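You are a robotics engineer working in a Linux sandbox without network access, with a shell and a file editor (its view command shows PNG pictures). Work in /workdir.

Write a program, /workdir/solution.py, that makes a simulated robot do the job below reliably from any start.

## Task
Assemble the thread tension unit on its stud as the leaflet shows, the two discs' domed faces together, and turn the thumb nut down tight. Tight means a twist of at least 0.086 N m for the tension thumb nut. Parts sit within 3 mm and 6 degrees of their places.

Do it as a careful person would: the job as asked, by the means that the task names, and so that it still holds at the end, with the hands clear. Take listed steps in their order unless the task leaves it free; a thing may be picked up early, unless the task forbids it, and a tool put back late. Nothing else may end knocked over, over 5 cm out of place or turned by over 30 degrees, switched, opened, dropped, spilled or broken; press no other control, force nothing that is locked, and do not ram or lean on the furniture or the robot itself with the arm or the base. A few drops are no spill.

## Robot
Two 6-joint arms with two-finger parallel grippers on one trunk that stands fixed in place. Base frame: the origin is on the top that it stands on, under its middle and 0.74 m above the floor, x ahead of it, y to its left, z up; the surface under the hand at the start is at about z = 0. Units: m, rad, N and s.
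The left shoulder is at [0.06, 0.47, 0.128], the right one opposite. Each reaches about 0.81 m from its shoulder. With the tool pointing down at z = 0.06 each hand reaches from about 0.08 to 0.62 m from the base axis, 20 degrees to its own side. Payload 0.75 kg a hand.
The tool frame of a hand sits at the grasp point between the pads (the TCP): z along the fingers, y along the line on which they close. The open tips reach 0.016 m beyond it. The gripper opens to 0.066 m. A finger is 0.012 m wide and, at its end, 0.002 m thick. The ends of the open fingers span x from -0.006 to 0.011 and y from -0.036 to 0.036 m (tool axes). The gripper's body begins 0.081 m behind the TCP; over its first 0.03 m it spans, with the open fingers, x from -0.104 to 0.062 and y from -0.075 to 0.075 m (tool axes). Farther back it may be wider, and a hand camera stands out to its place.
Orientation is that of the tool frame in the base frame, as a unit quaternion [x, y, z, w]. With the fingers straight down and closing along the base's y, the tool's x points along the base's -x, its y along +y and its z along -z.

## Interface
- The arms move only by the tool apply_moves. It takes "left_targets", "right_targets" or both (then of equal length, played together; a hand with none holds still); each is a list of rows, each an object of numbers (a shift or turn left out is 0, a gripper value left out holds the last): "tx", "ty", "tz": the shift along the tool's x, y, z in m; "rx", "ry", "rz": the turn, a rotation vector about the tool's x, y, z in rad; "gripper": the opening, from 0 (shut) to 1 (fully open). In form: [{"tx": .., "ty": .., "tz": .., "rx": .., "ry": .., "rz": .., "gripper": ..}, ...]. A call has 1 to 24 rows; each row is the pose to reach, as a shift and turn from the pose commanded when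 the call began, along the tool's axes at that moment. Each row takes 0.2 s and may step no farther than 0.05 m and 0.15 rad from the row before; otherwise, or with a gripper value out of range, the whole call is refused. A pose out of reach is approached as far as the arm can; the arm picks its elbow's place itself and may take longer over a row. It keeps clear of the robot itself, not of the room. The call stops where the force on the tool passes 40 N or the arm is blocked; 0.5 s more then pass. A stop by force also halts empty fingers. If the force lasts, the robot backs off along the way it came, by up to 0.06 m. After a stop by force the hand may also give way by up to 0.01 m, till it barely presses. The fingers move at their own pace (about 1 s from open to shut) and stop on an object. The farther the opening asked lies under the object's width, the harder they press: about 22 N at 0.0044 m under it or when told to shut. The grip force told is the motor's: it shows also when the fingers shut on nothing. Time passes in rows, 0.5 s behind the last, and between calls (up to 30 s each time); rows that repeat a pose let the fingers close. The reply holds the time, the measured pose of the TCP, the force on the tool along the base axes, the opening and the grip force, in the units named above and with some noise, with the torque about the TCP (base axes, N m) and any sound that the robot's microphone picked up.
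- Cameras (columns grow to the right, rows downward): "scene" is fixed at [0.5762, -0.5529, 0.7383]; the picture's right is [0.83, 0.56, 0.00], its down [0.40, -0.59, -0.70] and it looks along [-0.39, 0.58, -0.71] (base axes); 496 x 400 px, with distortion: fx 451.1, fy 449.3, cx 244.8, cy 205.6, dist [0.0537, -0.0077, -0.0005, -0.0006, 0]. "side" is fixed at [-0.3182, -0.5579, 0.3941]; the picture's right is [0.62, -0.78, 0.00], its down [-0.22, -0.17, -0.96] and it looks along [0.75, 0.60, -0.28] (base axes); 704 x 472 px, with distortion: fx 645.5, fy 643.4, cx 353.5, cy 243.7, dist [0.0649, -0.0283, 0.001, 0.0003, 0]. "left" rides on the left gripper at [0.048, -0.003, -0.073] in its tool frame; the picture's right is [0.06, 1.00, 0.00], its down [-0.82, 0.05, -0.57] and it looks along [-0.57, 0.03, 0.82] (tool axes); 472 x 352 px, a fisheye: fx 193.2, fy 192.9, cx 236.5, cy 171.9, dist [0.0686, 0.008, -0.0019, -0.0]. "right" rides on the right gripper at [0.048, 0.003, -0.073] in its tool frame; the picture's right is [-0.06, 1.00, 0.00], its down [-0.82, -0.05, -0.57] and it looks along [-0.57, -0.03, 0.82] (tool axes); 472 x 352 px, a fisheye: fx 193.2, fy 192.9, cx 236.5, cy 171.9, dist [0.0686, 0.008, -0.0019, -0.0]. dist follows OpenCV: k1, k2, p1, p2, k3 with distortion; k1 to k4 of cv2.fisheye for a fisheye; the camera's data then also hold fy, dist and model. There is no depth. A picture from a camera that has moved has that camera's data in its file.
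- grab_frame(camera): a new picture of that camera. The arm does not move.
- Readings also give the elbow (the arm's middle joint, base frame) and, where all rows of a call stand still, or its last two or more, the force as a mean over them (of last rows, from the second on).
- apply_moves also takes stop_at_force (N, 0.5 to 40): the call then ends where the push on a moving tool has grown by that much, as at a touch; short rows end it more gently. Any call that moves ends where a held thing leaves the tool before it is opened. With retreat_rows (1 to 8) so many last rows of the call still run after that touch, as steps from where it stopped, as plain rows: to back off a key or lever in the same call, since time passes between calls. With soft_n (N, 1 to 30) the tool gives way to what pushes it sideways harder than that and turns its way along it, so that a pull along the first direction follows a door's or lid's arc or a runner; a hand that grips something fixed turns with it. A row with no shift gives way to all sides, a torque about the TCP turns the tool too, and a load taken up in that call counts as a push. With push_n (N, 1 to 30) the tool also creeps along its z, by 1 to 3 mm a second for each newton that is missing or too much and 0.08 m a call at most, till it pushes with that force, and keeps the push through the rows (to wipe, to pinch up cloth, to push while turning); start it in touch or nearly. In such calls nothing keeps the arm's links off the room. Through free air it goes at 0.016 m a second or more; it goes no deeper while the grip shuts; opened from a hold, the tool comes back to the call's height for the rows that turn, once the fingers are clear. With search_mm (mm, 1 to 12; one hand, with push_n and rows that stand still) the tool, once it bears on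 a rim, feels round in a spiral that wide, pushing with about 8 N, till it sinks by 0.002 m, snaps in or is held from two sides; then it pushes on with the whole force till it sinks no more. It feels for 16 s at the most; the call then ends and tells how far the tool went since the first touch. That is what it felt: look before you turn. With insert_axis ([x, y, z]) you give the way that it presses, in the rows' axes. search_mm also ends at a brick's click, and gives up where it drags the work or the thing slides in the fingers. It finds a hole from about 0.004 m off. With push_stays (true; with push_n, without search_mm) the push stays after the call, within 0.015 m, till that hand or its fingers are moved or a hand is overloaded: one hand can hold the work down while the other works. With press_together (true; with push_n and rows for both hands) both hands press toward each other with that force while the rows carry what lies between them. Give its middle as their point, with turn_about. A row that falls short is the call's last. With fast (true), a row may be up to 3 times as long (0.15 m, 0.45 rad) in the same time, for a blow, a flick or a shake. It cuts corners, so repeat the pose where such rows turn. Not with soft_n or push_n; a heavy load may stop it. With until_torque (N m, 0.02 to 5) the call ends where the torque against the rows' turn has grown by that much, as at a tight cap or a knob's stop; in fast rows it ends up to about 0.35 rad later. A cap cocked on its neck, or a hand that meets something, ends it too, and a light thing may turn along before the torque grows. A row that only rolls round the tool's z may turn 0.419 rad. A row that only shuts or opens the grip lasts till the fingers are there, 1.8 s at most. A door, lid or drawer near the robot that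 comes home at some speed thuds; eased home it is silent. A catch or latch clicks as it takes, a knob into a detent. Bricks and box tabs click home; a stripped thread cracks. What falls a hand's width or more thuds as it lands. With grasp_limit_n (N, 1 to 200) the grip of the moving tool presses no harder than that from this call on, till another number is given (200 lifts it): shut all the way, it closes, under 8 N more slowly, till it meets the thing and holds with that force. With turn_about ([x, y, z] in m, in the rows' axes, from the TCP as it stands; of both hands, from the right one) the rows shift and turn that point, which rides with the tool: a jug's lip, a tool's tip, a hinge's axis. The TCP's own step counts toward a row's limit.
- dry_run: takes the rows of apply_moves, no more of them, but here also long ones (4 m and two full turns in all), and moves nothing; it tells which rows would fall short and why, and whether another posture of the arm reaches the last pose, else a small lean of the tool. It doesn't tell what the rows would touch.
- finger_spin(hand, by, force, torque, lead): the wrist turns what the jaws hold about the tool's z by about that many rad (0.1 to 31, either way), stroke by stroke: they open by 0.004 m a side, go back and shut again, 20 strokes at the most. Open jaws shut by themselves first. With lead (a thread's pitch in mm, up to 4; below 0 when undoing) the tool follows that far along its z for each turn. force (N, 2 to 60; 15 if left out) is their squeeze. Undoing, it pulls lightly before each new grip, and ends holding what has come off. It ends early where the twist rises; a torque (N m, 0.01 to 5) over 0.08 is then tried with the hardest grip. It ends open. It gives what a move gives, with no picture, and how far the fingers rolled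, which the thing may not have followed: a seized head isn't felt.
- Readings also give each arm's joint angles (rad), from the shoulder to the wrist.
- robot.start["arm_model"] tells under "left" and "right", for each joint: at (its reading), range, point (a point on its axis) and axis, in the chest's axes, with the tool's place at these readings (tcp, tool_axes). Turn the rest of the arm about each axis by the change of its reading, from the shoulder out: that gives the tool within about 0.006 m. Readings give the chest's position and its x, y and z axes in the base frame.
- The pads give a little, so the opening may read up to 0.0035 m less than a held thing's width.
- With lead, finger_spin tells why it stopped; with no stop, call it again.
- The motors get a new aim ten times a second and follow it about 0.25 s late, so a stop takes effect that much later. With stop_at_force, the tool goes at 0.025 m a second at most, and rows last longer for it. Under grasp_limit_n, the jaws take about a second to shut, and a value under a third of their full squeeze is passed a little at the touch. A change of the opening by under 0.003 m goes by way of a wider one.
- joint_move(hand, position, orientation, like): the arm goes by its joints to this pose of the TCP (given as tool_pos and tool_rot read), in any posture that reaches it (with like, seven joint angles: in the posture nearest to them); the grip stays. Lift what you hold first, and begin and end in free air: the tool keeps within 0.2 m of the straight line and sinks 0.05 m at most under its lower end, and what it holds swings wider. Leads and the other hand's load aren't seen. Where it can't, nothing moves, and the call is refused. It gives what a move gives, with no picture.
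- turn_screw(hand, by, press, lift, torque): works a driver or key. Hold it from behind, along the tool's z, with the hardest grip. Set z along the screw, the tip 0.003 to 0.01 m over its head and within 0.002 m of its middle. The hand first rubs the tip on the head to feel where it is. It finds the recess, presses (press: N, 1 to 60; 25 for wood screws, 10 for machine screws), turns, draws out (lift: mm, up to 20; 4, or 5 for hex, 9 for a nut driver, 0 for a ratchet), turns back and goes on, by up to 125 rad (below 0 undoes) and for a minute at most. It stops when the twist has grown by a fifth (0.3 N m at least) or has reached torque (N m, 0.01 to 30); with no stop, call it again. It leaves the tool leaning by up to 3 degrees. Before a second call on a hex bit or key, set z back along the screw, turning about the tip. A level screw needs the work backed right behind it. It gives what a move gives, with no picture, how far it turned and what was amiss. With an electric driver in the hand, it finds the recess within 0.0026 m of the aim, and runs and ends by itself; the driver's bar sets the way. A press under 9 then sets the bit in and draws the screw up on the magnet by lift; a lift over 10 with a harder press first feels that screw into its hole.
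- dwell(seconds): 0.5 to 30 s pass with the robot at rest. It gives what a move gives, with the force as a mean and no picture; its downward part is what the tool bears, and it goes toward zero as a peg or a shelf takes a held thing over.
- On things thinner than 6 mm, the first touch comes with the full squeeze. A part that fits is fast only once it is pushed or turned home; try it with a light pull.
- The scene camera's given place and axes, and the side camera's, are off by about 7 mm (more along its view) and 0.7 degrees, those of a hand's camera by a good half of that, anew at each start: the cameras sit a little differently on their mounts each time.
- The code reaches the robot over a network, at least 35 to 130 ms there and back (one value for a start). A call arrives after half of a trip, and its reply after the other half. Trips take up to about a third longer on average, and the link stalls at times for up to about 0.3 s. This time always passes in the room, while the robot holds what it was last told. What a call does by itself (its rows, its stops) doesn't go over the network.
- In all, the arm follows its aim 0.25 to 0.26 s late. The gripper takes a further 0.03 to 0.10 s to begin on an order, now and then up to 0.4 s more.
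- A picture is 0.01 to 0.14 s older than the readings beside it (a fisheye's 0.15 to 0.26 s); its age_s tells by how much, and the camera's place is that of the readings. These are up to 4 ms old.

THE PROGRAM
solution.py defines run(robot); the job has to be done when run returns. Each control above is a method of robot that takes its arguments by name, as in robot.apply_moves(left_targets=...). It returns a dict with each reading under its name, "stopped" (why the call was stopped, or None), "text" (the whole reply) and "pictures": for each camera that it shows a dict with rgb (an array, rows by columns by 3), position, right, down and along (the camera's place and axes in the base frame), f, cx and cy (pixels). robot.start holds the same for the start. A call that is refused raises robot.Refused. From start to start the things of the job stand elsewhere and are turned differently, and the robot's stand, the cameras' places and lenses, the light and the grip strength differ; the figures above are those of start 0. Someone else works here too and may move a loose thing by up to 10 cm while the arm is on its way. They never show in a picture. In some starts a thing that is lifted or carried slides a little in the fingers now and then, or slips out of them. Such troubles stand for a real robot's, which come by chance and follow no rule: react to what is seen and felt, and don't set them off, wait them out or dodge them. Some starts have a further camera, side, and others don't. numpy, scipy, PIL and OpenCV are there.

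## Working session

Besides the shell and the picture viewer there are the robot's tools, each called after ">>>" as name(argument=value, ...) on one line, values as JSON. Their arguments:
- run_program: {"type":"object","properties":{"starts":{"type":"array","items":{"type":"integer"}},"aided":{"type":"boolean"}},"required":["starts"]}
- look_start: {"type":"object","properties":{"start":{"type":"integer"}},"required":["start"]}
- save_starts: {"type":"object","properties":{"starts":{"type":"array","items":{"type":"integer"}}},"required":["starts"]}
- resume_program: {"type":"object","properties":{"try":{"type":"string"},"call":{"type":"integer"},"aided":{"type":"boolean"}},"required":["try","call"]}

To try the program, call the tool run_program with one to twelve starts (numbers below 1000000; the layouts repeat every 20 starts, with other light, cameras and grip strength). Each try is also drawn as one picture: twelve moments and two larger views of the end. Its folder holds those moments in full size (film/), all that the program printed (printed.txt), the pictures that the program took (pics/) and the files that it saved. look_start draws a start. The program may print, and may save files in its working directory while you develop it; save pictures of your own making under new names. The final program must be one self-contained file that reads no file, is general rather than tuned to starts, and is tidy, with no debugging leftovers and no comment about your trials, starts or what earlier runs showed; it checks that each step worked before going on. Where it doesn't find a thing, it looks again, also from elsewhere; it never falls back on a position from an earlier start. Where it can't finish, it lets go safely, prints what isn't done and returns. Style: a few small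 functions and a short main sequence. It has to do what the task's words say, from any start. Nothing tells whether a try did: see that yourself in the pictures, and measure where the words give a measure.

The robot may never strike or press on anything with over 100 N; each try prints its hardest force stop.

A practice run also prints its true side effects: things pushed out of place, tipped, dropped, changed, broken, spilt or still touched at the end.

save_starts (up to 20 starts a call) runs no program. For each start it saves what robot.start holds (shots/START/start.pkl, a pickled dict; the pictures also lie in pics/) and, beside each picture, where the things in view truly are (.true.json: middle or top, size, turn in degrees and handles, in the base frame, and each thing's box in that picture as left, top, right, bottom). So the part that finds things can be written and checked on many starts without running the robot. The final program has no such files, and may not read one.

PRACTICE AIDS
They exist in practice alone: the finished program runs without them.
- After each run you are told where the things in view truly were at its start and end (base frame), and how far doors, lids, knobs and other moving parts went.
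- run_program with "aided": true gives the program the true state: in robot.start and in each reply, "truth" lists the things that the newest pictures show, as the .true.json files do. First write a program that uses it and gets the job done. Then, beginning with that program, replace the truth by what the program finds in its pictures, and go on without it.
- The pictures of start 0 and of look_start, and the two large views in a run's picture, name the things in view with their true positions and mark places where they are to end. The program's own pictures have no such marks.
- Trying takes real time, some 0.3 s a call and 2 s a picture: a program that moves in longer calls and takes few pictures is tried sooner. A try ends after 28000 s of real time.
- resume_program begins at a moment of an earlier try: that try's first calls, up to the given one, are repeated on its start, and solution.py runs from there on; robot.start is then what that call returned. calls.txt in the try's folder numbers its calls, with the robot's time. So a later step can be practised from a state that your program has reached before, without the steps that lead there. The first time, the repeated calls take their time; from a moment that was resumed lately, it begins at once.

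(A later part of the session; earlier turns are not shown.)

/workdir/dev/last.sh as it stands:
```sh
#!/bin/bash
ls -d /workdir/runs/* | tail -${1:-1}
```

```bash
cd /workdir; cat $(dev/last.sh)/printed.txt | sed 's/  */ /g' | head -60
```

```text
[-0.36 0.43 -0.63 3.11 2.08 2.54 -2.7 -1.93 3.33 -0.01 0.09 0.04]
[ 0.28 0.62 -0.36 -2.8 2.07 1.28 -0.79 -1.37 7.19 -0.09 0.09 -0.08]
== spring barrel 9
 pick held [ 2.8 0. 15.7] swing 0 rel [-103.9 175.1 18.8] tilt 0 T[420, 148, 39] y-115 t0
 fit held [ 2.8 0.1 15.7] swing -0 rel [ -0.4 0.6 138.8] tilt 0 T[269, 15, 159] y-149 t0
 thread held [ 2.8 0.1 15.8] swing -1 rel [ -0.3 0.6 107.4] tilt 1 T[269, 15, 128] y-149 t0
 thread held [ 2.8 0.1 15.8] swing -1 rel [ 0.1 0.2 99.4] tilt 1 T[268, 14, 120] y-149 t1
 seated T[268, 15, 52] y-149 t0 T[268, 15, 64] y-79 t0
== check spring 13
 pick held [ 3.2 -0.3 16.8] swing -1 rel [-188.4 34.1 32.5] tilt 1 T[274, 206, 48] y0 t0
 fit held [ 2.7 0.6 19.7] swing 8 rel [ 0.9 0.8 136.4] tilt 10 T[271, 6, 156] y-79 t2
 thread held [ 2.5 0.8 18.2] swing 1 rel [ 0.8 0. 111.4] tilt 6 T[270, 5, 129] y-78 t8
 thread held [ 2.4 0.8 18.1] swing 1 rel [ 0.1 0.4 99.7] tilt 8 T[270, 6, 117] y-80 t9
 fit held [ 2.4 0.8 18.1] swing 0 rel [-1.3 0.4 59. ] tilt 1 T[269, 8, 77] y-80 t1
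 thread held [ 4.1 -0.1 16.7] swing 2 rel [-2.2 -0.9 56.4] tilt 2 T[269, 7, 73] y-80 t1
 wiggle 1.4 1.7
 thread held [ 4.1 -0.2 16.7] swing 2 rel [-0.7 -0.3 46.1] tilt 3 T[270, 6, 63] y-79 t1
 seated T[270, 6, 57] y-78 t0 T[268, 15, 64] y-79 t0
== thread guard 20
 pick held [32.3 0.4 16.6] swing 1 rel [-341.2 42.1 27.5] tilt 1 T[238, 355, 44] y-164 t0
 fit held [32.3 0.4 16.4] swing 1 rel [ 0.7 -0.5 139.8] tilt 0 T[269, 7, 158] y-79 t2
 thread held [32.3 0.4 16.3] swing 0 rel [ -0.1 0.5 105.4] tilt 1 T[270, 7, 124] y-79 t2
 thread held [32.3 0.4 16.3] swing 0 rel [-0.1 0.5 99.7] tilt 2 T[270, 7, 118] y-79 t2
 fit held [33.1 0.2 12.1] swing -5 rel [-1.1 0.1 69.8] tilt 6 T[270, 8, 85] y-79 t5
 thread held [33.2 0.1 12. ] swing -5 rel [-0.1 -0.1 60. ] tilt 0 T[270, 7, 76] y-79 t1
 thread held [33.2 0.1 12.1] swing -5 rel [-1. 0.1 54.1] tilt 1 T[270, 8, 71] y-80 t1
 seated T[270, 8, 68] y-80 t0 T[268, 15, 64] y-79 t0
== lower disc 27
 pick held [ 2.9 0.2 11.7] swing 0 rel [-109.3 109.3 30.6] tilt 0 T[355, 141, 44] y-90 t1
 fit held [ 2.9 0.2 11.7] swing -0 rel [ -1.2 0.5 139.7] tilt 0 T[268, 16, 153] y-119 t0
 thread held [ 2.8 0.1 11.7] swing -1 rel [ -0.3 0.4 108.3] tilt 1 T[269, 15, 121] y-119 t0
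 wiggle 1.4 -1.1
 thread held [ 2.8 0.1 11.7] swing -0 rel [-0.7 -0.7 98.1] tilt 1 T[267, 16, 111] y-120 t1
 seated T[268, 15, 65] y-119 t0 T[268, 15, 64] y-79 t0
== upper disc 30
 pick held [ 3.7 0.2 13.6] swing 1 rel [-185.9 125.9 32. ] tilt 0 T[355, 221, 45] y-89 t180
 fit held [ 3.7 0.2 13.6] swing 0 rel [ -2. 0.9 140.1] tilt 1 T[269, 17, 154] y-118 t179
 thread held [ 3.7 0.2 13.6] swing 0 rel [ -0.2 -0.1 109.5] tilt 0 T[268, 15, 123] y-119 t180
 thread held [ 3.8 0.3 13.6] swing 1 rel [-0.8 -0.1 97.8] tilt 1 T[268, 15, 112] y-119 t179
 seated T[268, 15, 69] y-119 t180 T[268, 15, 64] y-79 t0
== release washer 35
 pick held [ 4.4 0. 11.5] swing 2 rel [158.9 -35.8 33.1] tilt 2 T[265, -145, 47] y-90 t0
 fit held [ 4.4 0. 11.5] swing 2 rel [ -0.7 0.1 139.2] tilt 0 T[267, 18, 152] y-49 t2
 thread held [ 4.4 0. 11.5] swing 2 rel [ -0.5 -0.1 107. ] tilt 0 T[267, 18, 119] y-49 t2
 wiggle 1.4 7.9
 wiggle 2.0 5.6
 thread held [ 4.4 0.1 11.6] swing 1 rel [ 1.6 0.4 100.1] tilt 2 T[268, 16, 113] y-48 t6
 seated T[268, 15, 125] y-39 t0 T[268, 15, 64] y-79 t0
== beehive spring 40
 pick held [ 2.8 0.4 15.6] swing 23 rel [149.7 62. 21.8] tilt 23 T[356, -118, 40] y-92 t1
 fit held [ 3.2 0.2 16.6] swing 2 rel [ -2.2 -1.2 138.1] tilt 21 T[266, 17, 155] y153 t23
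 thread held [ 3.2 0.2 16.8] swing 2 rel [ 0.6 1.4 108.8] tilt 0 T[269, 16, 128] y-39 t3
 wiggle 1.4 -0.4
 thread held [ 3.2 0.2 16.9] swing 2 rel [ 0.7 0.5 98. ] tilt 2 T[269, 16, 117] y-39 t4
 seated T[269, 16, 82] y-39 t0 T[268, 15, 64] y-79 t0
== stop washer 45
 pick held [ 3.8 0. 12.6] swing 1 rel [309.5 -63. 32.7] tilt 0 T[266, -299, 47] y-90 t0
 fit held [ 2.8 0.1 13.7] swing 19 rel [ -0.4 0.8 137.9] tilt 18 T[269, 17, 153] y-39 t1
 thread held [ 2.9 0.1 13.8] swing 19 rel [ -1. -0.2 106.2] tilt 1 T[268, 17, 121] y178 t18
 thread held [ 2.9 0.1 13.8] swing 19 rel [ 0.4 0.4 98.1] tilt 2 T[268, 16, 113] y178 t17
```

```bash
cd /workdir; ls; wc -l src/*.py dev/*.py; cat dev/mk.sh; cat src/a_geom.py src/b_arm.py
```

```text
__pycache__
dev
pics
runs
shots
solution.py
src
start0
tab.py
v
   78 src/a_geom.py
  181 src/b_arm.py
   80 src/c_shape.py
   62 src/d_kinds.py
  121 src/e_picture.py
  118 src/f_map.py
   19 src/g_search.py
  252 src/h_job.py
   75 dev/ba.py
   86 dev/ba2.py
   72 dev/base.py
   14 dev/cam.py
  115 dev/e1.py
   21 dev/e2.py
   56 dev/e3.py
   20 dev/exp_head.py
   46 dev/finger.py
  132 dev/fit0.py
   12 dev/kin0.py
   34 dev/lib.py
    7 dev/r0.py
   22 dev/r1.py
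   11 dev/r2.py
    9 dev/r3.py
   12 dev/t1.py
   13 dev/t2.py
   10 dev/t3.py
    5 dev/t4.py
   21 dev/t5.py
    5 dev/t6.py
   11 dev/t7.py
   13 dev/t8.py
    6 dev/v1.py
   11 dev/v2.py
    5 dev/v3.py
   11 dev/v4.py
 1766 total
#!/bin/bash
cd /workdir; cat src/[a-y]*.py dev/exp_head.py "$@" > solution.py; python3 -m py_compile solution.py
import collections
import functools
import itertools

import cv2
import numpy as np
from scipy.spatial import ConvexHull
from scipy.spatial.transform import Rotation

X, Y, Z = np.eye(3)


# ---------------------------------------------------------------- poses (4 x 4, in mm)

def pose(place=(0, 0, 0), turn=None):
    T = np.eye(4)
    T[:3, 3] = place
    if turn is not None:
        T[:3, :3] = turn
    return T


def rot(vector):
    return cv2.Rodrigues(np.array(vector, float))[0]


def rotvec(R):
    return Rotation.from_matrix(R[:3, :3]).as_rotvec()


def spin(axis, degrees):
    return pose(turn=rot(axis * np.radians(degrees)))


def inv(T):
    return pose(-T[:3, :3].T @ T[:3, 3], T[:3, :3].T)


def apply(T, points):
    return np.asarray(points, float) @ T[:3, :3].T + T[:3, 3]


def unit(v):
    return v / (np.linalg.norm(v, axis=-1, keepdims=True) + 1e-12)


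def norm(v):
    return np.linalg.norm(v, axis=-1)


def angle(a, b):
    return np.degrees(np.arccos(np.clip(unit(a) @ unit(b), -1, 1)))


def nudged(T, d):
    """T shifted by d[:3] and turned by d[3:], both in its own axes."""
    return T @ pose(d[:3], rot(d[3:]))


def offset(A, B):
    """The d for which nudged(A, d) is B."""
    D = inv(A) @ B
    return np.r_[D[:3, 3], rotvec(D)]


def aimed(T, axis):
    """T turned the shortest way so that its z lies along axis."""
    cross = np.cross(T[:3, 2], axis)
    way = unit(cross) if norm(cross) > 1e-6 else T[:3, 0]
    return pose(T[:3, 3], rot(way * np.radians(angle(T[:3, 2], axis))) @ T[:3, :3])


def raised(T, by):
    return pose(Z * by) @ T


def tilt(T):
    return angle(T[:3, 2], Z)


# ---------------------------------------------------------------- the arms

OPEN = 66.0                                                     # mm between the open pads
FRICTION = np.array([2.5, 16.0, 6.5, 2.6, 3.0, 3.0]) * 1e-3    # rad by which each joint trails
LOWEST = np.array([-2.9, -1.5, 0.3, -2.9, 0.3, -2.9])           # the joints' ranges, with a margin
HIGHEST = np.array([2.9, 1.35, 2.8, 2.9, 2.12, 2.9])


class Trouble(Exception):
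    """A step did not work out."""


class Arm:
    """Kinematics of one arm, and moves that make up for the sag and friction of its joints."""

    def __init__(self, robot, name):
        self.robot, self.name = robot, name
        model, chest = robot.start["arm_model"][name], np.array(robot.start["chest position"])
        points = 1000 * (np.array([model["point"][i] for i in (1, 3, 5)] + [model["tcp"]]) + chest)
        self.shoulder, self.links = points[0], norm(np.diff(points, axis=0))
        self.side = np.sign(self.shoulder[1])
        self.error = np.zeros(18)       # of the joints' zeros, of the camera's mount, and the joints' play
        self.drift = np.zeros(6)        # -1..1: the way each joint moved last
        self.aim = None                 # the pose last commanded, while it is known
        self.note(robot.start)
        self.mount = inv(self.forward(self.reading)) @ camera_pose(robot.start["pictures"][name])

    def note(self, reply):
        turn = Rotation.from_quat(reply[self.name + "_tool_rot"]).as_matrix()
        self.reading = self.inverse(pose(1000 * np.array(reply[self.name + "_tool_pos"]), turn))
        self.width = 1000 * reply[self.name + "_width"]
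        self.force = np.array(reply[self.name + "_ft_force"])
        return reply

    @property
    def joints(self):
        return self.reading + self.error[:6] + self.error[12:]

    @property
    def pose(self):
        return self.forward(self.joints)

    @property
    def camera(self):
        return self.pose @ nudged(self.mount, self.error[6:12])

    def frames(self, q):
        T, frames = pose(self.shoulder), []
        for axis, turn, length in zip((Z, Y, Y, Z, Y, Z), q, (0, *self.links[:2], 0, 0, self.links[2])):
            T = T @ pose(turn=rot(axis * turn)) @ pose(Z * length)
            frames.append(T)
        return frames

    def forward(self, q):
        return self.frames(q)[-1]

    def inverse(self, T):
        upper, fore, hand = self.links
        wrist = T[:3, 3] - hand * T[:3, 2] - self.shoulder
        elbow = np.arccos(np.clip((wrist @ wrist - upper ** 2 - fore ** 2) / (2 * upper * fore), -1, 1))
        swing = np.arctan2(wrist[1], wrist[0])
        lift = np.arctan2(norm(wrist[:2]), wrist[2]) - np.arctan2(fore * np.sin(elbow), upper + fore * np.cos(elbow))
        R = (rot(Z * swing) @ rot(Y * (lift + elbow))).T @ T[:3, :3]
        return np.array([swing, lift, elbow, np.arctan2(R[1, 2], R[0, 2]),
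                         np.arccos(np.clip(R[2, 2], -1, 1)), np.arctan2(R[2, 1], -R[2, 0])])

    def reaches(self, T, margin=0.0):
        q = self.inverse(T)
        return bool(np.all(q > LOWEST + margin) and np.all(q < HIGHEST - margin))

    def facing(self, place, turn=0.0, lean=0.0):
        """The tool at place, fingers down, camera toward the shoulder; turned, and leant (+: camera higher)."""
        heading = np.degrees(np.arctan2(place[1] - self.shoulder[1], place[0] - self.shoulder[0]))
        return pose(place) @ spin(Z, heading + turn) @ spin(Y, 180 + lean)

    def command(self, q):
        """The pose to ask for so that the joints truly come to q."""
        reach = norm((self.frames(q)[2][:3, 3] - self.shoulder)[:2])
        sag = np.array([0, -4.5e-5 * reach, -7.3e-3, 0, 0, 0])
        return self.forward(q - self.joints + self.reading + sag + FRICTION * self.drift)

    def play(self, path, grip=None, **options):
        """Run through the joint angles of path, one row each."""
        if self.aim is None:
            self.take_aim()
        aims, last, self.drift = [], self.joints, np.zeros(6)
        for q in path:
            self.drift = np.clip(self.drift + (q - last) / 0.0007, -1, 1)
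            aims.append(self.command(q))
            last = q
        for first in range(0, len(aims), 24):
            reply = self.send([offset(self.aim, T) for T in aims[first:first + 24]], grip, **options)
        return reply

    def send(self, steps, grip=None, **options):
        """One call of apply_moves, with rows of mm and rad from the present aim."""
        rows = [dict(zip(("tx", "ty", "tz", "rx", "ry", "rz"), map(float, np.r_[d[:3] / 1000, d[3:]]))) for d in steps]
        if grip is not None:
            rows = [dict(row, gripper=float(np.clip(grip / OPEN, 0, 1))) for row in rows]
        reply = self.note(self.robot.apply_moves(**{self.name + "_targets": rows}, **options))
        self.aim = None if self.aim is None or reply["stopped"] else nudged(self.aim, steps[-1])
        if reply["stopped"] and not options:
            raise Trouble(f"the {self.name} arm was stopped: {reply['stopped']}")
        return reply

    def take_aim(self):
        """Rows count from the last command; make that a known pose again."""
        self.drift[:] = 0
        aim = self.command(self.joints)
        self.note(self.robot.joint_move(hand=self.name, position=(aim[:3, 3] / 1000).tolist(),
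                                        orientation=Rotation.from_matrix(aim[:3, :3]).as_quat().tolist()))
        self.aim = aim

    def line(self, goal, step, start=None):
        """Joint angles along the straight way to goal; the wrist rolls the way that its range allows."""
        start = self.pose if start is None else start
        first, last = self.inverse(start), self.inverse(goal)
        turn = np.abs(last - first)
        count = int(max(norm(goal[:3, 3] - start[:3, 3]) / step,
                        (turn[[0, 3, 5]].sum() + np.radians(angle(start[:3, 2], goal[:3, 2]))) / 0.12)) + 1
        path = []
        for share in np.arange(1, count + 1) / count:
            q = first + (last - first) * share
            T = pose(start[:3, 3] + (goal[:3, 3] - start[:3, 3]) * share, self.forward(q)[:3, :3])
            path.append(self.inverse(T))
        return path

    def go(self, *goals, step=35.0, grip=None):
        """Move through the poses on straight lines, step mm a row."""
        path, start = [], self.pose
        for goal in goals:
            if not self.reaches(goal, -0.08):
                raise Trouble(f"the {self.name} arm does not reach there")
            path += self.line(goal, step, start)
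            path, start = path + path[-1:], goal
        self.play(path, grip)

    def arrive(self, goal, tolerance=0.8, step=10.0):
        """The joints stick and slip, so a short move may have to be repeated."""
        for _ in range(5):
            self.go(goal, step=step)
            if norm(self.pose[:3, 3] - goal[:3, 3]) < tolerance:
                break

    def aloft(self, T, height):
        """T lifted to height at least, and leant outward as far as the reach demands."""
        place = np.r_[T[:2, 3], max(height, T[2, 3])]
        for lean in range(0, 60, 3):
            lifted = pose(place, rot(-self.facing(place)[:3, 1] * np.radians(lean)) @ T[:3, :3])
            if self.reaches(lifted):
                return lifted
        return T

    def travel(self, goal, height, grip=None):
        """Up, across at height, and down to goal."""
        self.go(self.aloft(self.pose, height), self.aloft(goal, height), goal, grip=grip)

    def steer(self, held, goal):
        """Joint angles at which held (a pose in the tool's axes) is at goal, by the shoulder's lift and the wrist."""
        def miss(q):
            return offset(goal, self.forward(q) @ held)[[0, 1, 2, 5]]
        q, free = self.joints, np.eye(6)[[1, 3, 4, 5]]
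        slopes = np.array([miss(q + 1e-4 * d) - miss(q) for d in free]).T / 1e-4
        return q - np.linalg.solve(slopes, miss(q)) @ free

    def wiggle(self, radius, press):
        """Circle once with the wrist about the present aim, which sinks by press (both in mm)."""
        q = self.inverse(self.aim) + np.eye(6)[1] * press / norm(self.aim[:3, 3] - self.shoulder)
        turns = 2 * radius + np.arange(10) * np.pi / 4
        swings = np.c_[np.zeros((10, 3)), np.cos(turns), np.sin(turns), 3 * np.cos(2 * turns)] * radius / self.links[2]
        self.send([offset(self.aim, self.forward(q + swing)) for swing in (*swings, 0)])

    def grip(self, width, **options):
        self.send([np.zeros(6)] * 2, width, **options)


def camera_pose(data):
    axes = np.array([data["right"], data["down"], data["along"]]).T
    return pose(1000 * np.array(data["position"]), Rotation.from_matrix(axes).as_matrix())
```

```bash
cd /workdir; cat src/c_shape.py src/d_kinds.py src/e_picture.py
```

```text
# ---------------------------------------------------------------- shapes

class Solid:
    """The convex hull of some corners, with points along its edges."""

    def __init__(self, corners, spacing=2.0):
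        self.corners = np.array(corners, float)
        hull, rows = ConvexHull(self.corners), []
        self.planes = np.unique(hull.equations.round(5), axis=0)
        for face, k in np.ndindex(len(hull.simplices), 3):
            one, two = hull.equations[[face, hull.neighbors[face, k]]]
            if face < hull.neighbors[face, k] and one[:3] @ two[:3] < 0.9999:
                a, b = self.corners[np.delete(hull.simplices[face], k)]
                count = int(norm(b - a) / spacing) + 1
                rows += [np.r_[a + (b - a) * (i + 0.5) / count, unit(b - a), one, two] for i in range(count)]
        self.points, self.tangents, self.one, self.two = np.split(np.array(rows), [3, 6, 10], axis=1)

    def outline(self, eye):
        """Which of the points lie on a contour or a sharp edge, seen from eye."""
        one, two = self.one @ np.r_[eye, 1] > 0, self.two @ np.r_[eye, 1] > 0
        return (one != two) | (one & ((self.one[:, :3] * self.two[:, :3]).sum(1) < 0.7))

    def gap(self, points):
        """About how far outside the points lie."""
        return (points @ self.planes[:, :3].T + self.planes[:, 3]).max(-1)

    def hides(self, eye, points, margin):
        """Whether the solid, grown by margin, stands between eye and each point."""
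        near, far = (p @ self.planes[:, :3].T + self.planes[:, 3] - margin for p in (points, eye))
        cross = near / (near - far + 1e-12)
        enter = np.where(near > 0, np.where(far < 0, cross, 2), 0).max(1)
        return enter < np.where(far > 0, np.where(near < 0, cross, -1), 1).min(1)


def ring(radius, z, x=0.0, count=32):
    turns = (np.arange(count) + 0.5) * 2 * np.pi / count
    return np.c_[np.cos(turns), np.sin(turns), 0 * turns] * radius / np.cos(np.pi / count) + [x, 0, z]


def turned(*profile, x=0.0):
    """A round solid through (radius, z) pairs."""
    count = 32 if max(profile)[0] > 8 else 16
    return Solid(np.vstack([ring(radius, z, x, count) for radius, z in profile]), max(2.0, max(profile)[0] / 4))


def hole(radius, z, up=1, x=0.0):
    """The rim of a hole, as a film on the face at z."""
    return turned((radius, z), (radius, z + 0.15 * up), x=x)


def box(xs, ys, zs, spacing=2.0):
    return Solid([(x, y, z) for x in xs for y in ys for z in zs], spacing)


class Shape:
    """Solids that form one thing."""

    def __init__(self, *solids):
        self.solids = solids
        self.corners = np.vstack([solid.corners for solid in solids])
        self.points = np.vstack([solid.points for solid in solids])
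        self.bare = [sum(other.gap(solid.points) < 0.05 for other in solids) == 1 for solid in solids]

    def hides(self, eye, points, margin=-0.04):
        return np.any([solid.hides(eye, points, margin) for solid in self.solids], axis=0)

    def edges(self, eye):
        """Points and directions of the edges that show from eye."""
        shown = [bare & solid.outline(eye) for solid, bare in zip(self.solids, self.bare)]
        points = np.vstack([solid.points[keep] for solid, keep in zip(self.solids, shown)])
        tangents = np.vstack([solid.tangents[keep] for solid, keep in zip(self.solids, shown)])
        seen = ~self.hides(eye, points)
        return points[seen], tangents[seen]

    def gap(self, other, T):
        """About how far it is to the other shape at T."""
        theirs, mine = apply(T, other.points), apply(inv(T), self.points)
        return min([solid.gap(theirs).min() for solid in self.solids] + [solid.gap(mine).min() for solid in other.solids])


class Kind:
    """One kind of thing: z is its axis, x points to its eye, tab or pin."""

    def __init__(self, name, *solids, seat=0.0, grips=()):
        self.name, self.shape = name, Shape(*solids)
        self.seat = seat        # its height in the assembly, over the foot of the block
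        self.grips = grips      # x, z and width of the places to hold it by; the first is the one to fit it with
        self.height = self.shape.corners[:, 2].max()
        self.radius = self.shape.corners[:, 1].max()
        self.length = self.shape.corners[:, 0].max()
        self.keyed = self.length > 1.2 * self.radius
        self.middle = np.array([(self.length + self.shape.corners[:, 0].min()) / 2, 0, self.height / 2])


PIN, PIN_TOP, STUD_TOP = 22.0, 57.8, 103.4
BLOCK = Kind("block", box((-49.6, 49.6), (-39.0, 39.0), (0, 26.1), 5),
             Solid([p for z in (26.1, 29.9) for p in (*ring(21.1, z), *ring(9.0, z, 22.0))], 5),
             turned((3.0, 29.9), (3.0, STUD_TOP)), turned((1.8, 29.9), (1.8, PIN_TOP), x=PIN))
BARREL = Kind("spring barrel", turned((12.9, 0), (12.9, 9.3)), turned((5.0, 9.3), (5.0, 17.2)),
              hole(3.4, 17.2), hole(3.4, 0, -1), seat=31, grips=[(0, 5.5, 25)])
CHECK_SPRING = Kind("check spring", turned((6.8, 0), (6.8, 6.7)), hole(5.4, 6.7),
                    turned((4.0, 7.5 - 0.4), (4.0, 7.5), x=22.5), hole(3.0, 7.5, x=22.5),
                    box((6.5, 18.6), (-0.7, 0.7), (7.5 - 0.4, 7.5)), seat=41, grips=[(0, 5.5, 15)])
GUARD = Kind("thread guard", turned((14.7, 0), (14.7, 1.8)), box((10, 29), (-5.9, 5.9), (0, 1.8)),
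             box((28.2, 29.8), (-5.9, 5.9), (0, 12.2)), hole(3.7, 1.8), hole(2.7, 1.8, x=21.8), seat=49.5, grips=[(28.7, 6, 12), (0, 1, 30)])
LOWER_DISC = Kind("lower disc", turned((14.9, 0), (14.9, 0.7), (11, 2.7), (5, 3.2)), hole(3.9, 3.2), seat=51, grips=[(0, 0.8, 30)])
UPPER_DISC = Kind("upper disc", turned((5, 0), (11, 1), (15.0, 3.7 - 0.5), (15.0, 3.7)), hole(3.8, 3.7), seat=55, grips=[(0, 3, 30)])
RELEASE_WASHER = Kind("release washer", turned((10.6, -0.1), (10.6, 3.5)), hole(3.4, 3.5), seat=59, grips=[(0, 2, 21)])
BEEHIVE = Kind("beehive spring", turned((9.6, 0.9), (5.8, 12.5)), hole(4.5, 12.5), seat=63, grips=[(0, 1.5, 20)])
STOP_WASHER = Kind("stop washer", turned((8.8, 0.5), (8.8, 3.4)), hole(2.9, 3.4), seat=77, grips=[(0, 2, 18)])
DIAL = Kind("numbered dial", turned((17.4, 0), (14.9, 11.3)), hole(3.2, 11.3), hole(3.2, 0, -1), seat=81, grips=[(0, 2, 34)])
NUT = Kind("thumb nut", turned((11.3, -0.3), (11.3, 12.6)), hole(3.0, 12.6), hole(3.0, -0.3, -1), seat=93, grips=[(0, 7, 24)])
PARTS = [BARREL, CHECK_SPRING, GUARD, LOWER_DISC, UPPER_DISC, RELEASE_WASHER, BEEHIVE, STOP_WASHER, DIAL, NUT]


def jaws(sections, width, spacing):
    """A solid on either side, through rectangles (x from, x to, y from, y to, z)."""
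    return [Solid([(x, side * (width / 2 + y), s[4]) for s in sections for x in s[:2] for y in s[2:4]], spacing)
            for side in (1, -1)]


@functools.lru_cache(None)
def fingers(width):
    """The two wedges of the fingers, in the tool's axes."""
    sections = ((-1.5, 8.3, 0, 1.3, 16), (-17.1, 19.8, 3.9, 13.4, -30))
    return Shape(*jaws(sections, width, 3))


@functools.lru_cache(None)
def palm(width):
    """What lies behind the fingers."""
    sections = ((-17, 20, 3, 14, -28), (-26, 27, 4, 50, -55), (-70, 27, 4, 50, -82))
    return Shape(*jaws(sections, width, 8), box((-104, -15), (-75, 75), (-111, -66), 25))


@functools.lru_cache(None)
def hand(width):
    """All of a hand that may run into something."""
    return Shape(*fingers(width).solids, *palm(width).solids[:2], box((-104, 62), (-75, 75), (-150, -81), 12),
                 box((32, 72), (-24, 24), (-90, -60), 8))


# ---------------------------------------------------------------- pictures

# The pose found, the information that the edges hold about it, the share of them found, and a score for comparing fits.
Fit = collections.namedtuple("Fit", "pose information share score")
DRAWS = np.r_[np.zeros((1, 6)), 1.2 * np.random.default_rng(1).standard_normal((120, 6))]


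class Picture:
    """A picture of a hand's camera. Points and poses are in the camera's axes."""

    def __init__(self, data):
        self.rgb = data["rgb"].astype(np.float32)
        self.focal, self.centre = np.array([data["f"], data["fy"]]), np.array([data["cx"], data["cy"]])
        self.lens = np.r_[data["dist"][::-1], 1]
        smooth = cv2.GaussianBlur(self.rgb, (0, 0), 0.8)
        level = np.sqrt(cv2.GaussianBlur(self.rgb.mean(2), (0, 0), 2) + 10)[..., None]
        dx, dy = (cv2.Sobel(smooth, -1, *order) / (8 * level) for order in ((1, 0), (0, 1)))
        xx, xy, yy = (dx * dx).sum(2), (dx * dy).sum(2), (dy * dy).sum(2)
        slope, strength = 0.5 * np.arctan2(2 * xy, xx - yy), np.sqrt(xx + yy)
        strength = strength / (strength + 1.0) * np.clip(2 * strength / (cv2.dilate(strength, None) + 1e-6) - 1, 0, 1)
        self.contrast = np.array([strength * np.cos(slope - k * np.pi / 8) ** 8 for k in range(8)], np.float32)

    def project(self, points):
        off_axis = norm(points[..., :2]) + 1e-9
        theta = np.arctan2(off_axis, points[..., 2])
        bent = theta * np.polyval(self.lens, np.minimum(theta, 1.5) ** 2)
        return self.centre + self.focal * points[..., :2] * (bent / off_axis)[..., None]

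    def ray(self, pixels):
        flat, angles = (pixels - self.centre) / self.focal, np.linspace(0, 1.5, 300)
        theta = np.interp(norm(flat), angles * np.polyval(self.lens, angles ** 2), angles)[..., None]
        return np.concatenate([unit(flat) * np.sin(theta), np.cos(theta)], -1)

    def shows(self, pixels):
        inside = (pixels > 3).all(-1) & (pixels < np.array(self.rgb.shape[1::-1]) - 4).all(-1)
        return inside & (norm(pixels - self.centre) < 222)

    def colours(self, pixels):
        grid = pixels.astype(np.float32).reshape(len(pixels), -1, 2)
        found = cv2.remap(self.rgb, grid, None, cv2.INTER_CUBIC, borderMode=cv2.BORDER_REPLICATE)
        return found.reshape(pixels.shape[:-1] + (3,))

    def trace(self, T, points, tangents):
        """Pixels and normals of the edges of a thing at T."""
        pixels = self.project(apply(T, points))
        along = unit(self.project(apply(T, points + 0.1 * tangents)) - pixels)
        return pixels, np.c_[along[:, 1], -along[:, 0]]

    def edges(self, shape, T, screens=()):
        """The edges of shape at T that are in the picture and not behind one of the screens (shape, pose)."""
        points, tangents = shape.edges(inv(T)[:3, 3])
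        seen = self.shows(self.project(apply(T, points)))
        for screen, place in screens:
            seen &= ~screen.hides(inv(place)[:3, 3], apply(inv(place) @ T, points), 0.7)
        return points[seen], tangents[seen]

    def slide(self, pixels, normals, reach):
        """For each shift by up to reach pixels, how well the edges match the picture's."""
        kinds = np.round(np.arctan2(normals[:, 1], normals[:, 0]) * 8 / np.pi).astype(int) % 8
        span, (height, width) = np.arange(-reach, reach + 1), self.rgb.shape[:2]
        columns, rows = np.round(pixels).astype(int).T[:, :, None] + span
        return self.contrast[kinds[:, None, None], rows.clip(0, height - 1)[:, :, None],
                             columns.clip(0, width - 1)[:, None, :]].mean(0)

    def seek(self, pixels, normals, reach):
        """How far along each normal the picture has an edge, and how clear that is (0..1)."""
        steps = np.arange(-reach - 1, reach + 1.01, 0.5)
        lines = pixels[:, None] + steps[:, None] * normals[:, None]
        values = sum(self.colours(lines + side * normals[:, None, ::-1] * [1, -1]) for side in (-0.7, 0, 0.7)) / 3
        slope = norm(values[:, 2:] - values[:, :-2]) / np.sqrt(values.mean((1, 2)) + 10)[:, None]
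        before, at, after, steps = slope[:, :-2], slope[:, 1:-1], slope[:, 2:], steps[2:-2]
        merit = ((at >= before) & (at > after)) * np.minimum(at, 1 + 0.2 * at) * np.exp(-(steps / reach) ** 2)
        best = np.arange(len(merit)), merit.argmax(1)
        fine = 0.25 * np.clip((before - after) / (before - 2 * at + after - 1e-9), -1, 1)
        return (steps + fine)[best], np.clip((merit[best] > 0) * (at[best] - 0.25) / 0.8, 0, 1)

    def hunt(self, T, doubt, points, tangents, moves):
        """Pixels where the edges match best, among the poses that doubt allows around T."""
        shift = moves.mean(0)
        spread = shift @ doubt @ shift.T + np.eye(2)
        warp = ((moves - shift) @ doubt * (moves - shift)).sum((1, 2)).mean()
        reach, centre = int(min(3 * np.sqrt(spread.diagonal().max()), 45)), self.project(apply(T, points)).mean(0)
        shifts = np.stack(np.meshgrid(*[np.arange(-reach, reach + 1)] * 2), -1)
        likely, found = np.exp(-(shifts @ np.linalg.inv(spread) * shifts).sum(-1) / 40), []
        for draw in DRAWS[:int(min(1 + 12 * warp, len(DRAWS)))]:
            pixels, normals = self.trace(nudged(T, np.linalg.cholesky(doubt) @ draw), points, tangents)
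            pixels += centre - pixels.mean(0)
            some = slice(None, None, 1 + len(points) // 90)
            merit = self.slide(pixels[some], normals[some], reach) * likely
            found.append((merit.max(), pixels + shifts.reshape(-1, 2)[merit.argmax()]))
        return max(found, key=lambda pair: pair[0])[1]

    def fit(self, shape, guess, doubt, screens=()):
        """Lay shape on the picture's edges, from the pose guess with the covariance doubt."""
        T, stiffness, hunted = guess, np.linalg.inv(doubt), None
        for reach in (0, 0, 3, 2, 1.5, 1.5):
            if hunted is None or reach == 2:
                points, tangents = self.edges(shape, T, screens)
                if len(points) < 12:
                    return Fit(guess, np.zeros((6, 6)), 0.0, 0.0)
            pixels, normals = self.trace(T, points, tangents)
            moves = np.stack([self.project(apply(nudged(T, d), points)) - pixels for d in 1e-4 * np.eye(6)], -1) / 1e-4
            if hunted is None:
                hunted = self.hunt(T, doubt, points, tangents, moves)
            misses, clear = self.seek(pixels, normals, reach) if reach else (((hunted - pixels) * normals).sum(1), 1)
            slopes, step, scale = (moves * normals[..., None]).sum(1), np.zeros(6), 0.25 * reach or 1.0
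            for width in scale * np.array([4 if reach else 99, 2, 1.4, 1, 1]):
                weights = clear / (1 + ((misses - slopes @ step) / width) ** 2) ** 2 / (4 * scale ** 2)
                information = slopes.T * weights @ slopes
                pull = slopes.T * weights @ misses - stiffness @ offset(guess, T)
                step = np.linalg.solve(information + stiffness, pull)
            T = nudged(T, step)
        lengths, found = self.lengths(T, pixels), clear * np.exp(-((misses - slopes @ step) / 0.7) ** 4)
        return Fit(T, information, found @ lengths / lengths.sum(), (found - 0.4) @ lengths)

    def lengths(self, T, pixels):
        """How many mm of edge each of the pixels stands for."""
        crowd = np.exp(-(norm(pixels[:, None] - pixels) / 2.5) ** 2).sum(1)
        return 4.4 / crowd * norm(T[:3, 3]) / self.focal[0]
```

```bash
cd /workdir; cat src/f_map.py src/g_search.py
```

```text
# ---------------------------------------------------------------- what is known

ARM_DOUBT = np.r_[np.radians([1.5] * 6), 2.5, 2.5, 4.5, np.radians([0.3] * 3)]
PLAY = np.radians([0.04, 0.04, 0.05, 0.12, 0.12, 0.12])     # of the joints: errors that change with the posture


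def sigmas(across, up, tip, turn):
    return np.r_[across, across, up, np.radians([tip, tip, turn])]


class Thing:
    """A thing of some kind, whose pose counts from its holder: an arm, the block or the base."""

    def __init__(self, kind):
        self.kind, self.rest, self.holder, self.error = kind, None, None, np.zeros(6)

    @property
    def pose(self):
        T = nudged(self.rest, self.error)
        return self.holder.pose @ T if self.holder else T

    @property
    def known(self):
        return self.rest is not None

    @property
    def middle(self):
        return apply(self.pose, self.kind.middle)

    def forget(self):
        self.rest = self.holder = None


class Map:
    """A Kalman filter over the errors of both arms and the poses of all things."""

    def __init__(self, arms, things):
        self.arms, self.things, self.slots, size = arms, things, {}, 0
        for member in arms + things:
            self.slots[member] = np.arange(size, size + len(member.error))
            size += len(member.error)
        self.cov = np.zeros((size, size))
        self.posture = {arm: arm.reading for arm in arms}
        for arm in arms:
            self.cov[self.slots[arm], self.slots[arm]] = np.r_[ARM_DOUBT, PLAY] ** 2

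    def put(self, thing, T, doubt, holder=None):
        """Forget what was known of the thing; it is at T in the base frame now."""
        slots = self.slots[thing]
        thing.rest, thing.holder, thing.error = inv(holder.pose) @ T if holder else T, holder, np.zeros(6)
        self.cov[slots], self.cov[:, slots] = 0, 0
        self.cov[slots, slots] = doubt ** 2

    def loosen(self, thing, doubt):
        self.cov[self.slots[thing], self.slots[thing]] += doubt ** 2

    def follow(self, arm):
        """The farther the arm has moved, the less is known of the play in its joints."""
        kept, slots = np.exp(-0.15 - norm(arm.reading - self.posture[arm]) / 0.3), self.slots[arm][12:]
        self.posture[arm] = arm.reading
        arm.error[12:] *= kept
        self.cov[slots] *= kept
        self.cov[:, slots] *= kept
        self.cov[slots, slots] += (1 - kept ** 2) * PLAY ** 2

    def slopes(self, function, *members):
        """How the pose that function gives changes with the errors of the members."""
        T, slopes = function(), np.zeros((6, len(self.cov)))
        for member in set(members) - {None}:
            for i, slot in enumerate(self.slots[member]):
                member.error[i] += 1e-5
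                slopes[:, slot] = offset(T, function()) / 1e-5
                member.error[i] -= 1e-5
        return slopes

    def correct(self, slopes, pull, weight):
        gain = self.cov @ slopes.T
        for member, slots in self.slots.items():
            member.error += gain[slots] @ pull
        self.cov -= gain @ weight @ gain.T
        self.cov = (self.cov + self.cov.T) / 2

    def impose(self, thing, T, doubt):
        """Take as a measurement that the thing is at T."""
        slopes = self.slopes(lambda: thing.pose, thing, thing.holder)
        weight = np.linalg.inv(slopes @ self.cov @ slopes.T + np.diag(doubt ** 2))
        self.correct(slopes, weight @ offset(thing.pose, T), weight)

    def screens(self, arm, but=None):
        """What may hide a thing from the arm's camera: shapes with their poses in its axes."""
        view = inv(arm.camera)
        hands = [(part(round(other.width)), view @ other.pose) for other in self.arms for part in (fingers, palm)
                 if other is arm or norm(other.pose[:3, 3] - arm.pose[:3, 3]) < 150]
        return hands + [(thing.kind.shape, view @ thing.pose) for thing in self.things
                        if thing is not but and thing.known and (thing.holder or thing.kind is BLOCK)]

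    def match(self, picture, shape, view, members, screens):
        """Fit shape, expected at view(), to the picture, and learn from it if it fits."""
        guess, slopes = view(), self.slopes(view, *members)
        depth = np.r_[inv(guess)[:3, 3], 0, 0, 0]
        flaw = 0.15 / np.abs(shape.corners[:, :2]).max()        # of the shape, as a share of its size
        doubt = slopes @ self.cov @ slopes.T + np.diag([0.01] * 3 + [flaw ** 2] * 3) + np.outer(depth, depth) * flaw ** 2
        fit = picture.fit(shape, guess, doubt, screens)
        pull = np.linalg.solve(doubt, offset(guess, fit.pose))
        if fit.share < 0.42 or pull @ offset(guess, fit.pose) > 30:
            return None
        self.correct(slopes, pull, np.linalg.solve(np.eye(6) + fit.information @ doubt, fit.information))
        return fit

    def see(self, arm, picture, thing):
        return self.match(picture, thing.kind.shape, lambda: inv(arm.camera) @ thing.pose,
                          (arm, thing, thing.holder), self.screens(arm, thing))

    def see_fingers(self, arm, picture):
        return self.match(picture, fingers(round(arm.width, 1)), lambda: inv(arm.camera) @ arm.pose,
                          (arm,), [(palm(round(arm.width)), inv(arm.camera) @ arm.pose)])


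# ---------------------------------------------------------------- searching

SPOT = Shape(turned((13, 0), (13, 28)))
Spot = collections.namedtuple("Spot", "place size colour")


def best_fit(picture, shape, guesses, doubt, screens, few=3):
    """The best fit from the few guesses whose edges match the picture most."""
    def merit(T):
        points, tangents = picture.edges(shape, T, screens)
        if len(points) < 12:
            return -1e3
        pixels, normals = picture.trace(T, points, tangents)
        reach = int(2 * doubt[0] * picture.focal[0] / norm(T[:3, 3])) + 1
        return (picture.slide(pixels, normals, reach).max() - 0.08) * picture.lengths(T, pixels).sum()
    fits = [picture.fit(shape, T, np.diag(doubt ** 2), screens) for T in sorted(guesses, key=merit)[-few:]]
    return max(fits, key=lambda fit: fit.score)
```

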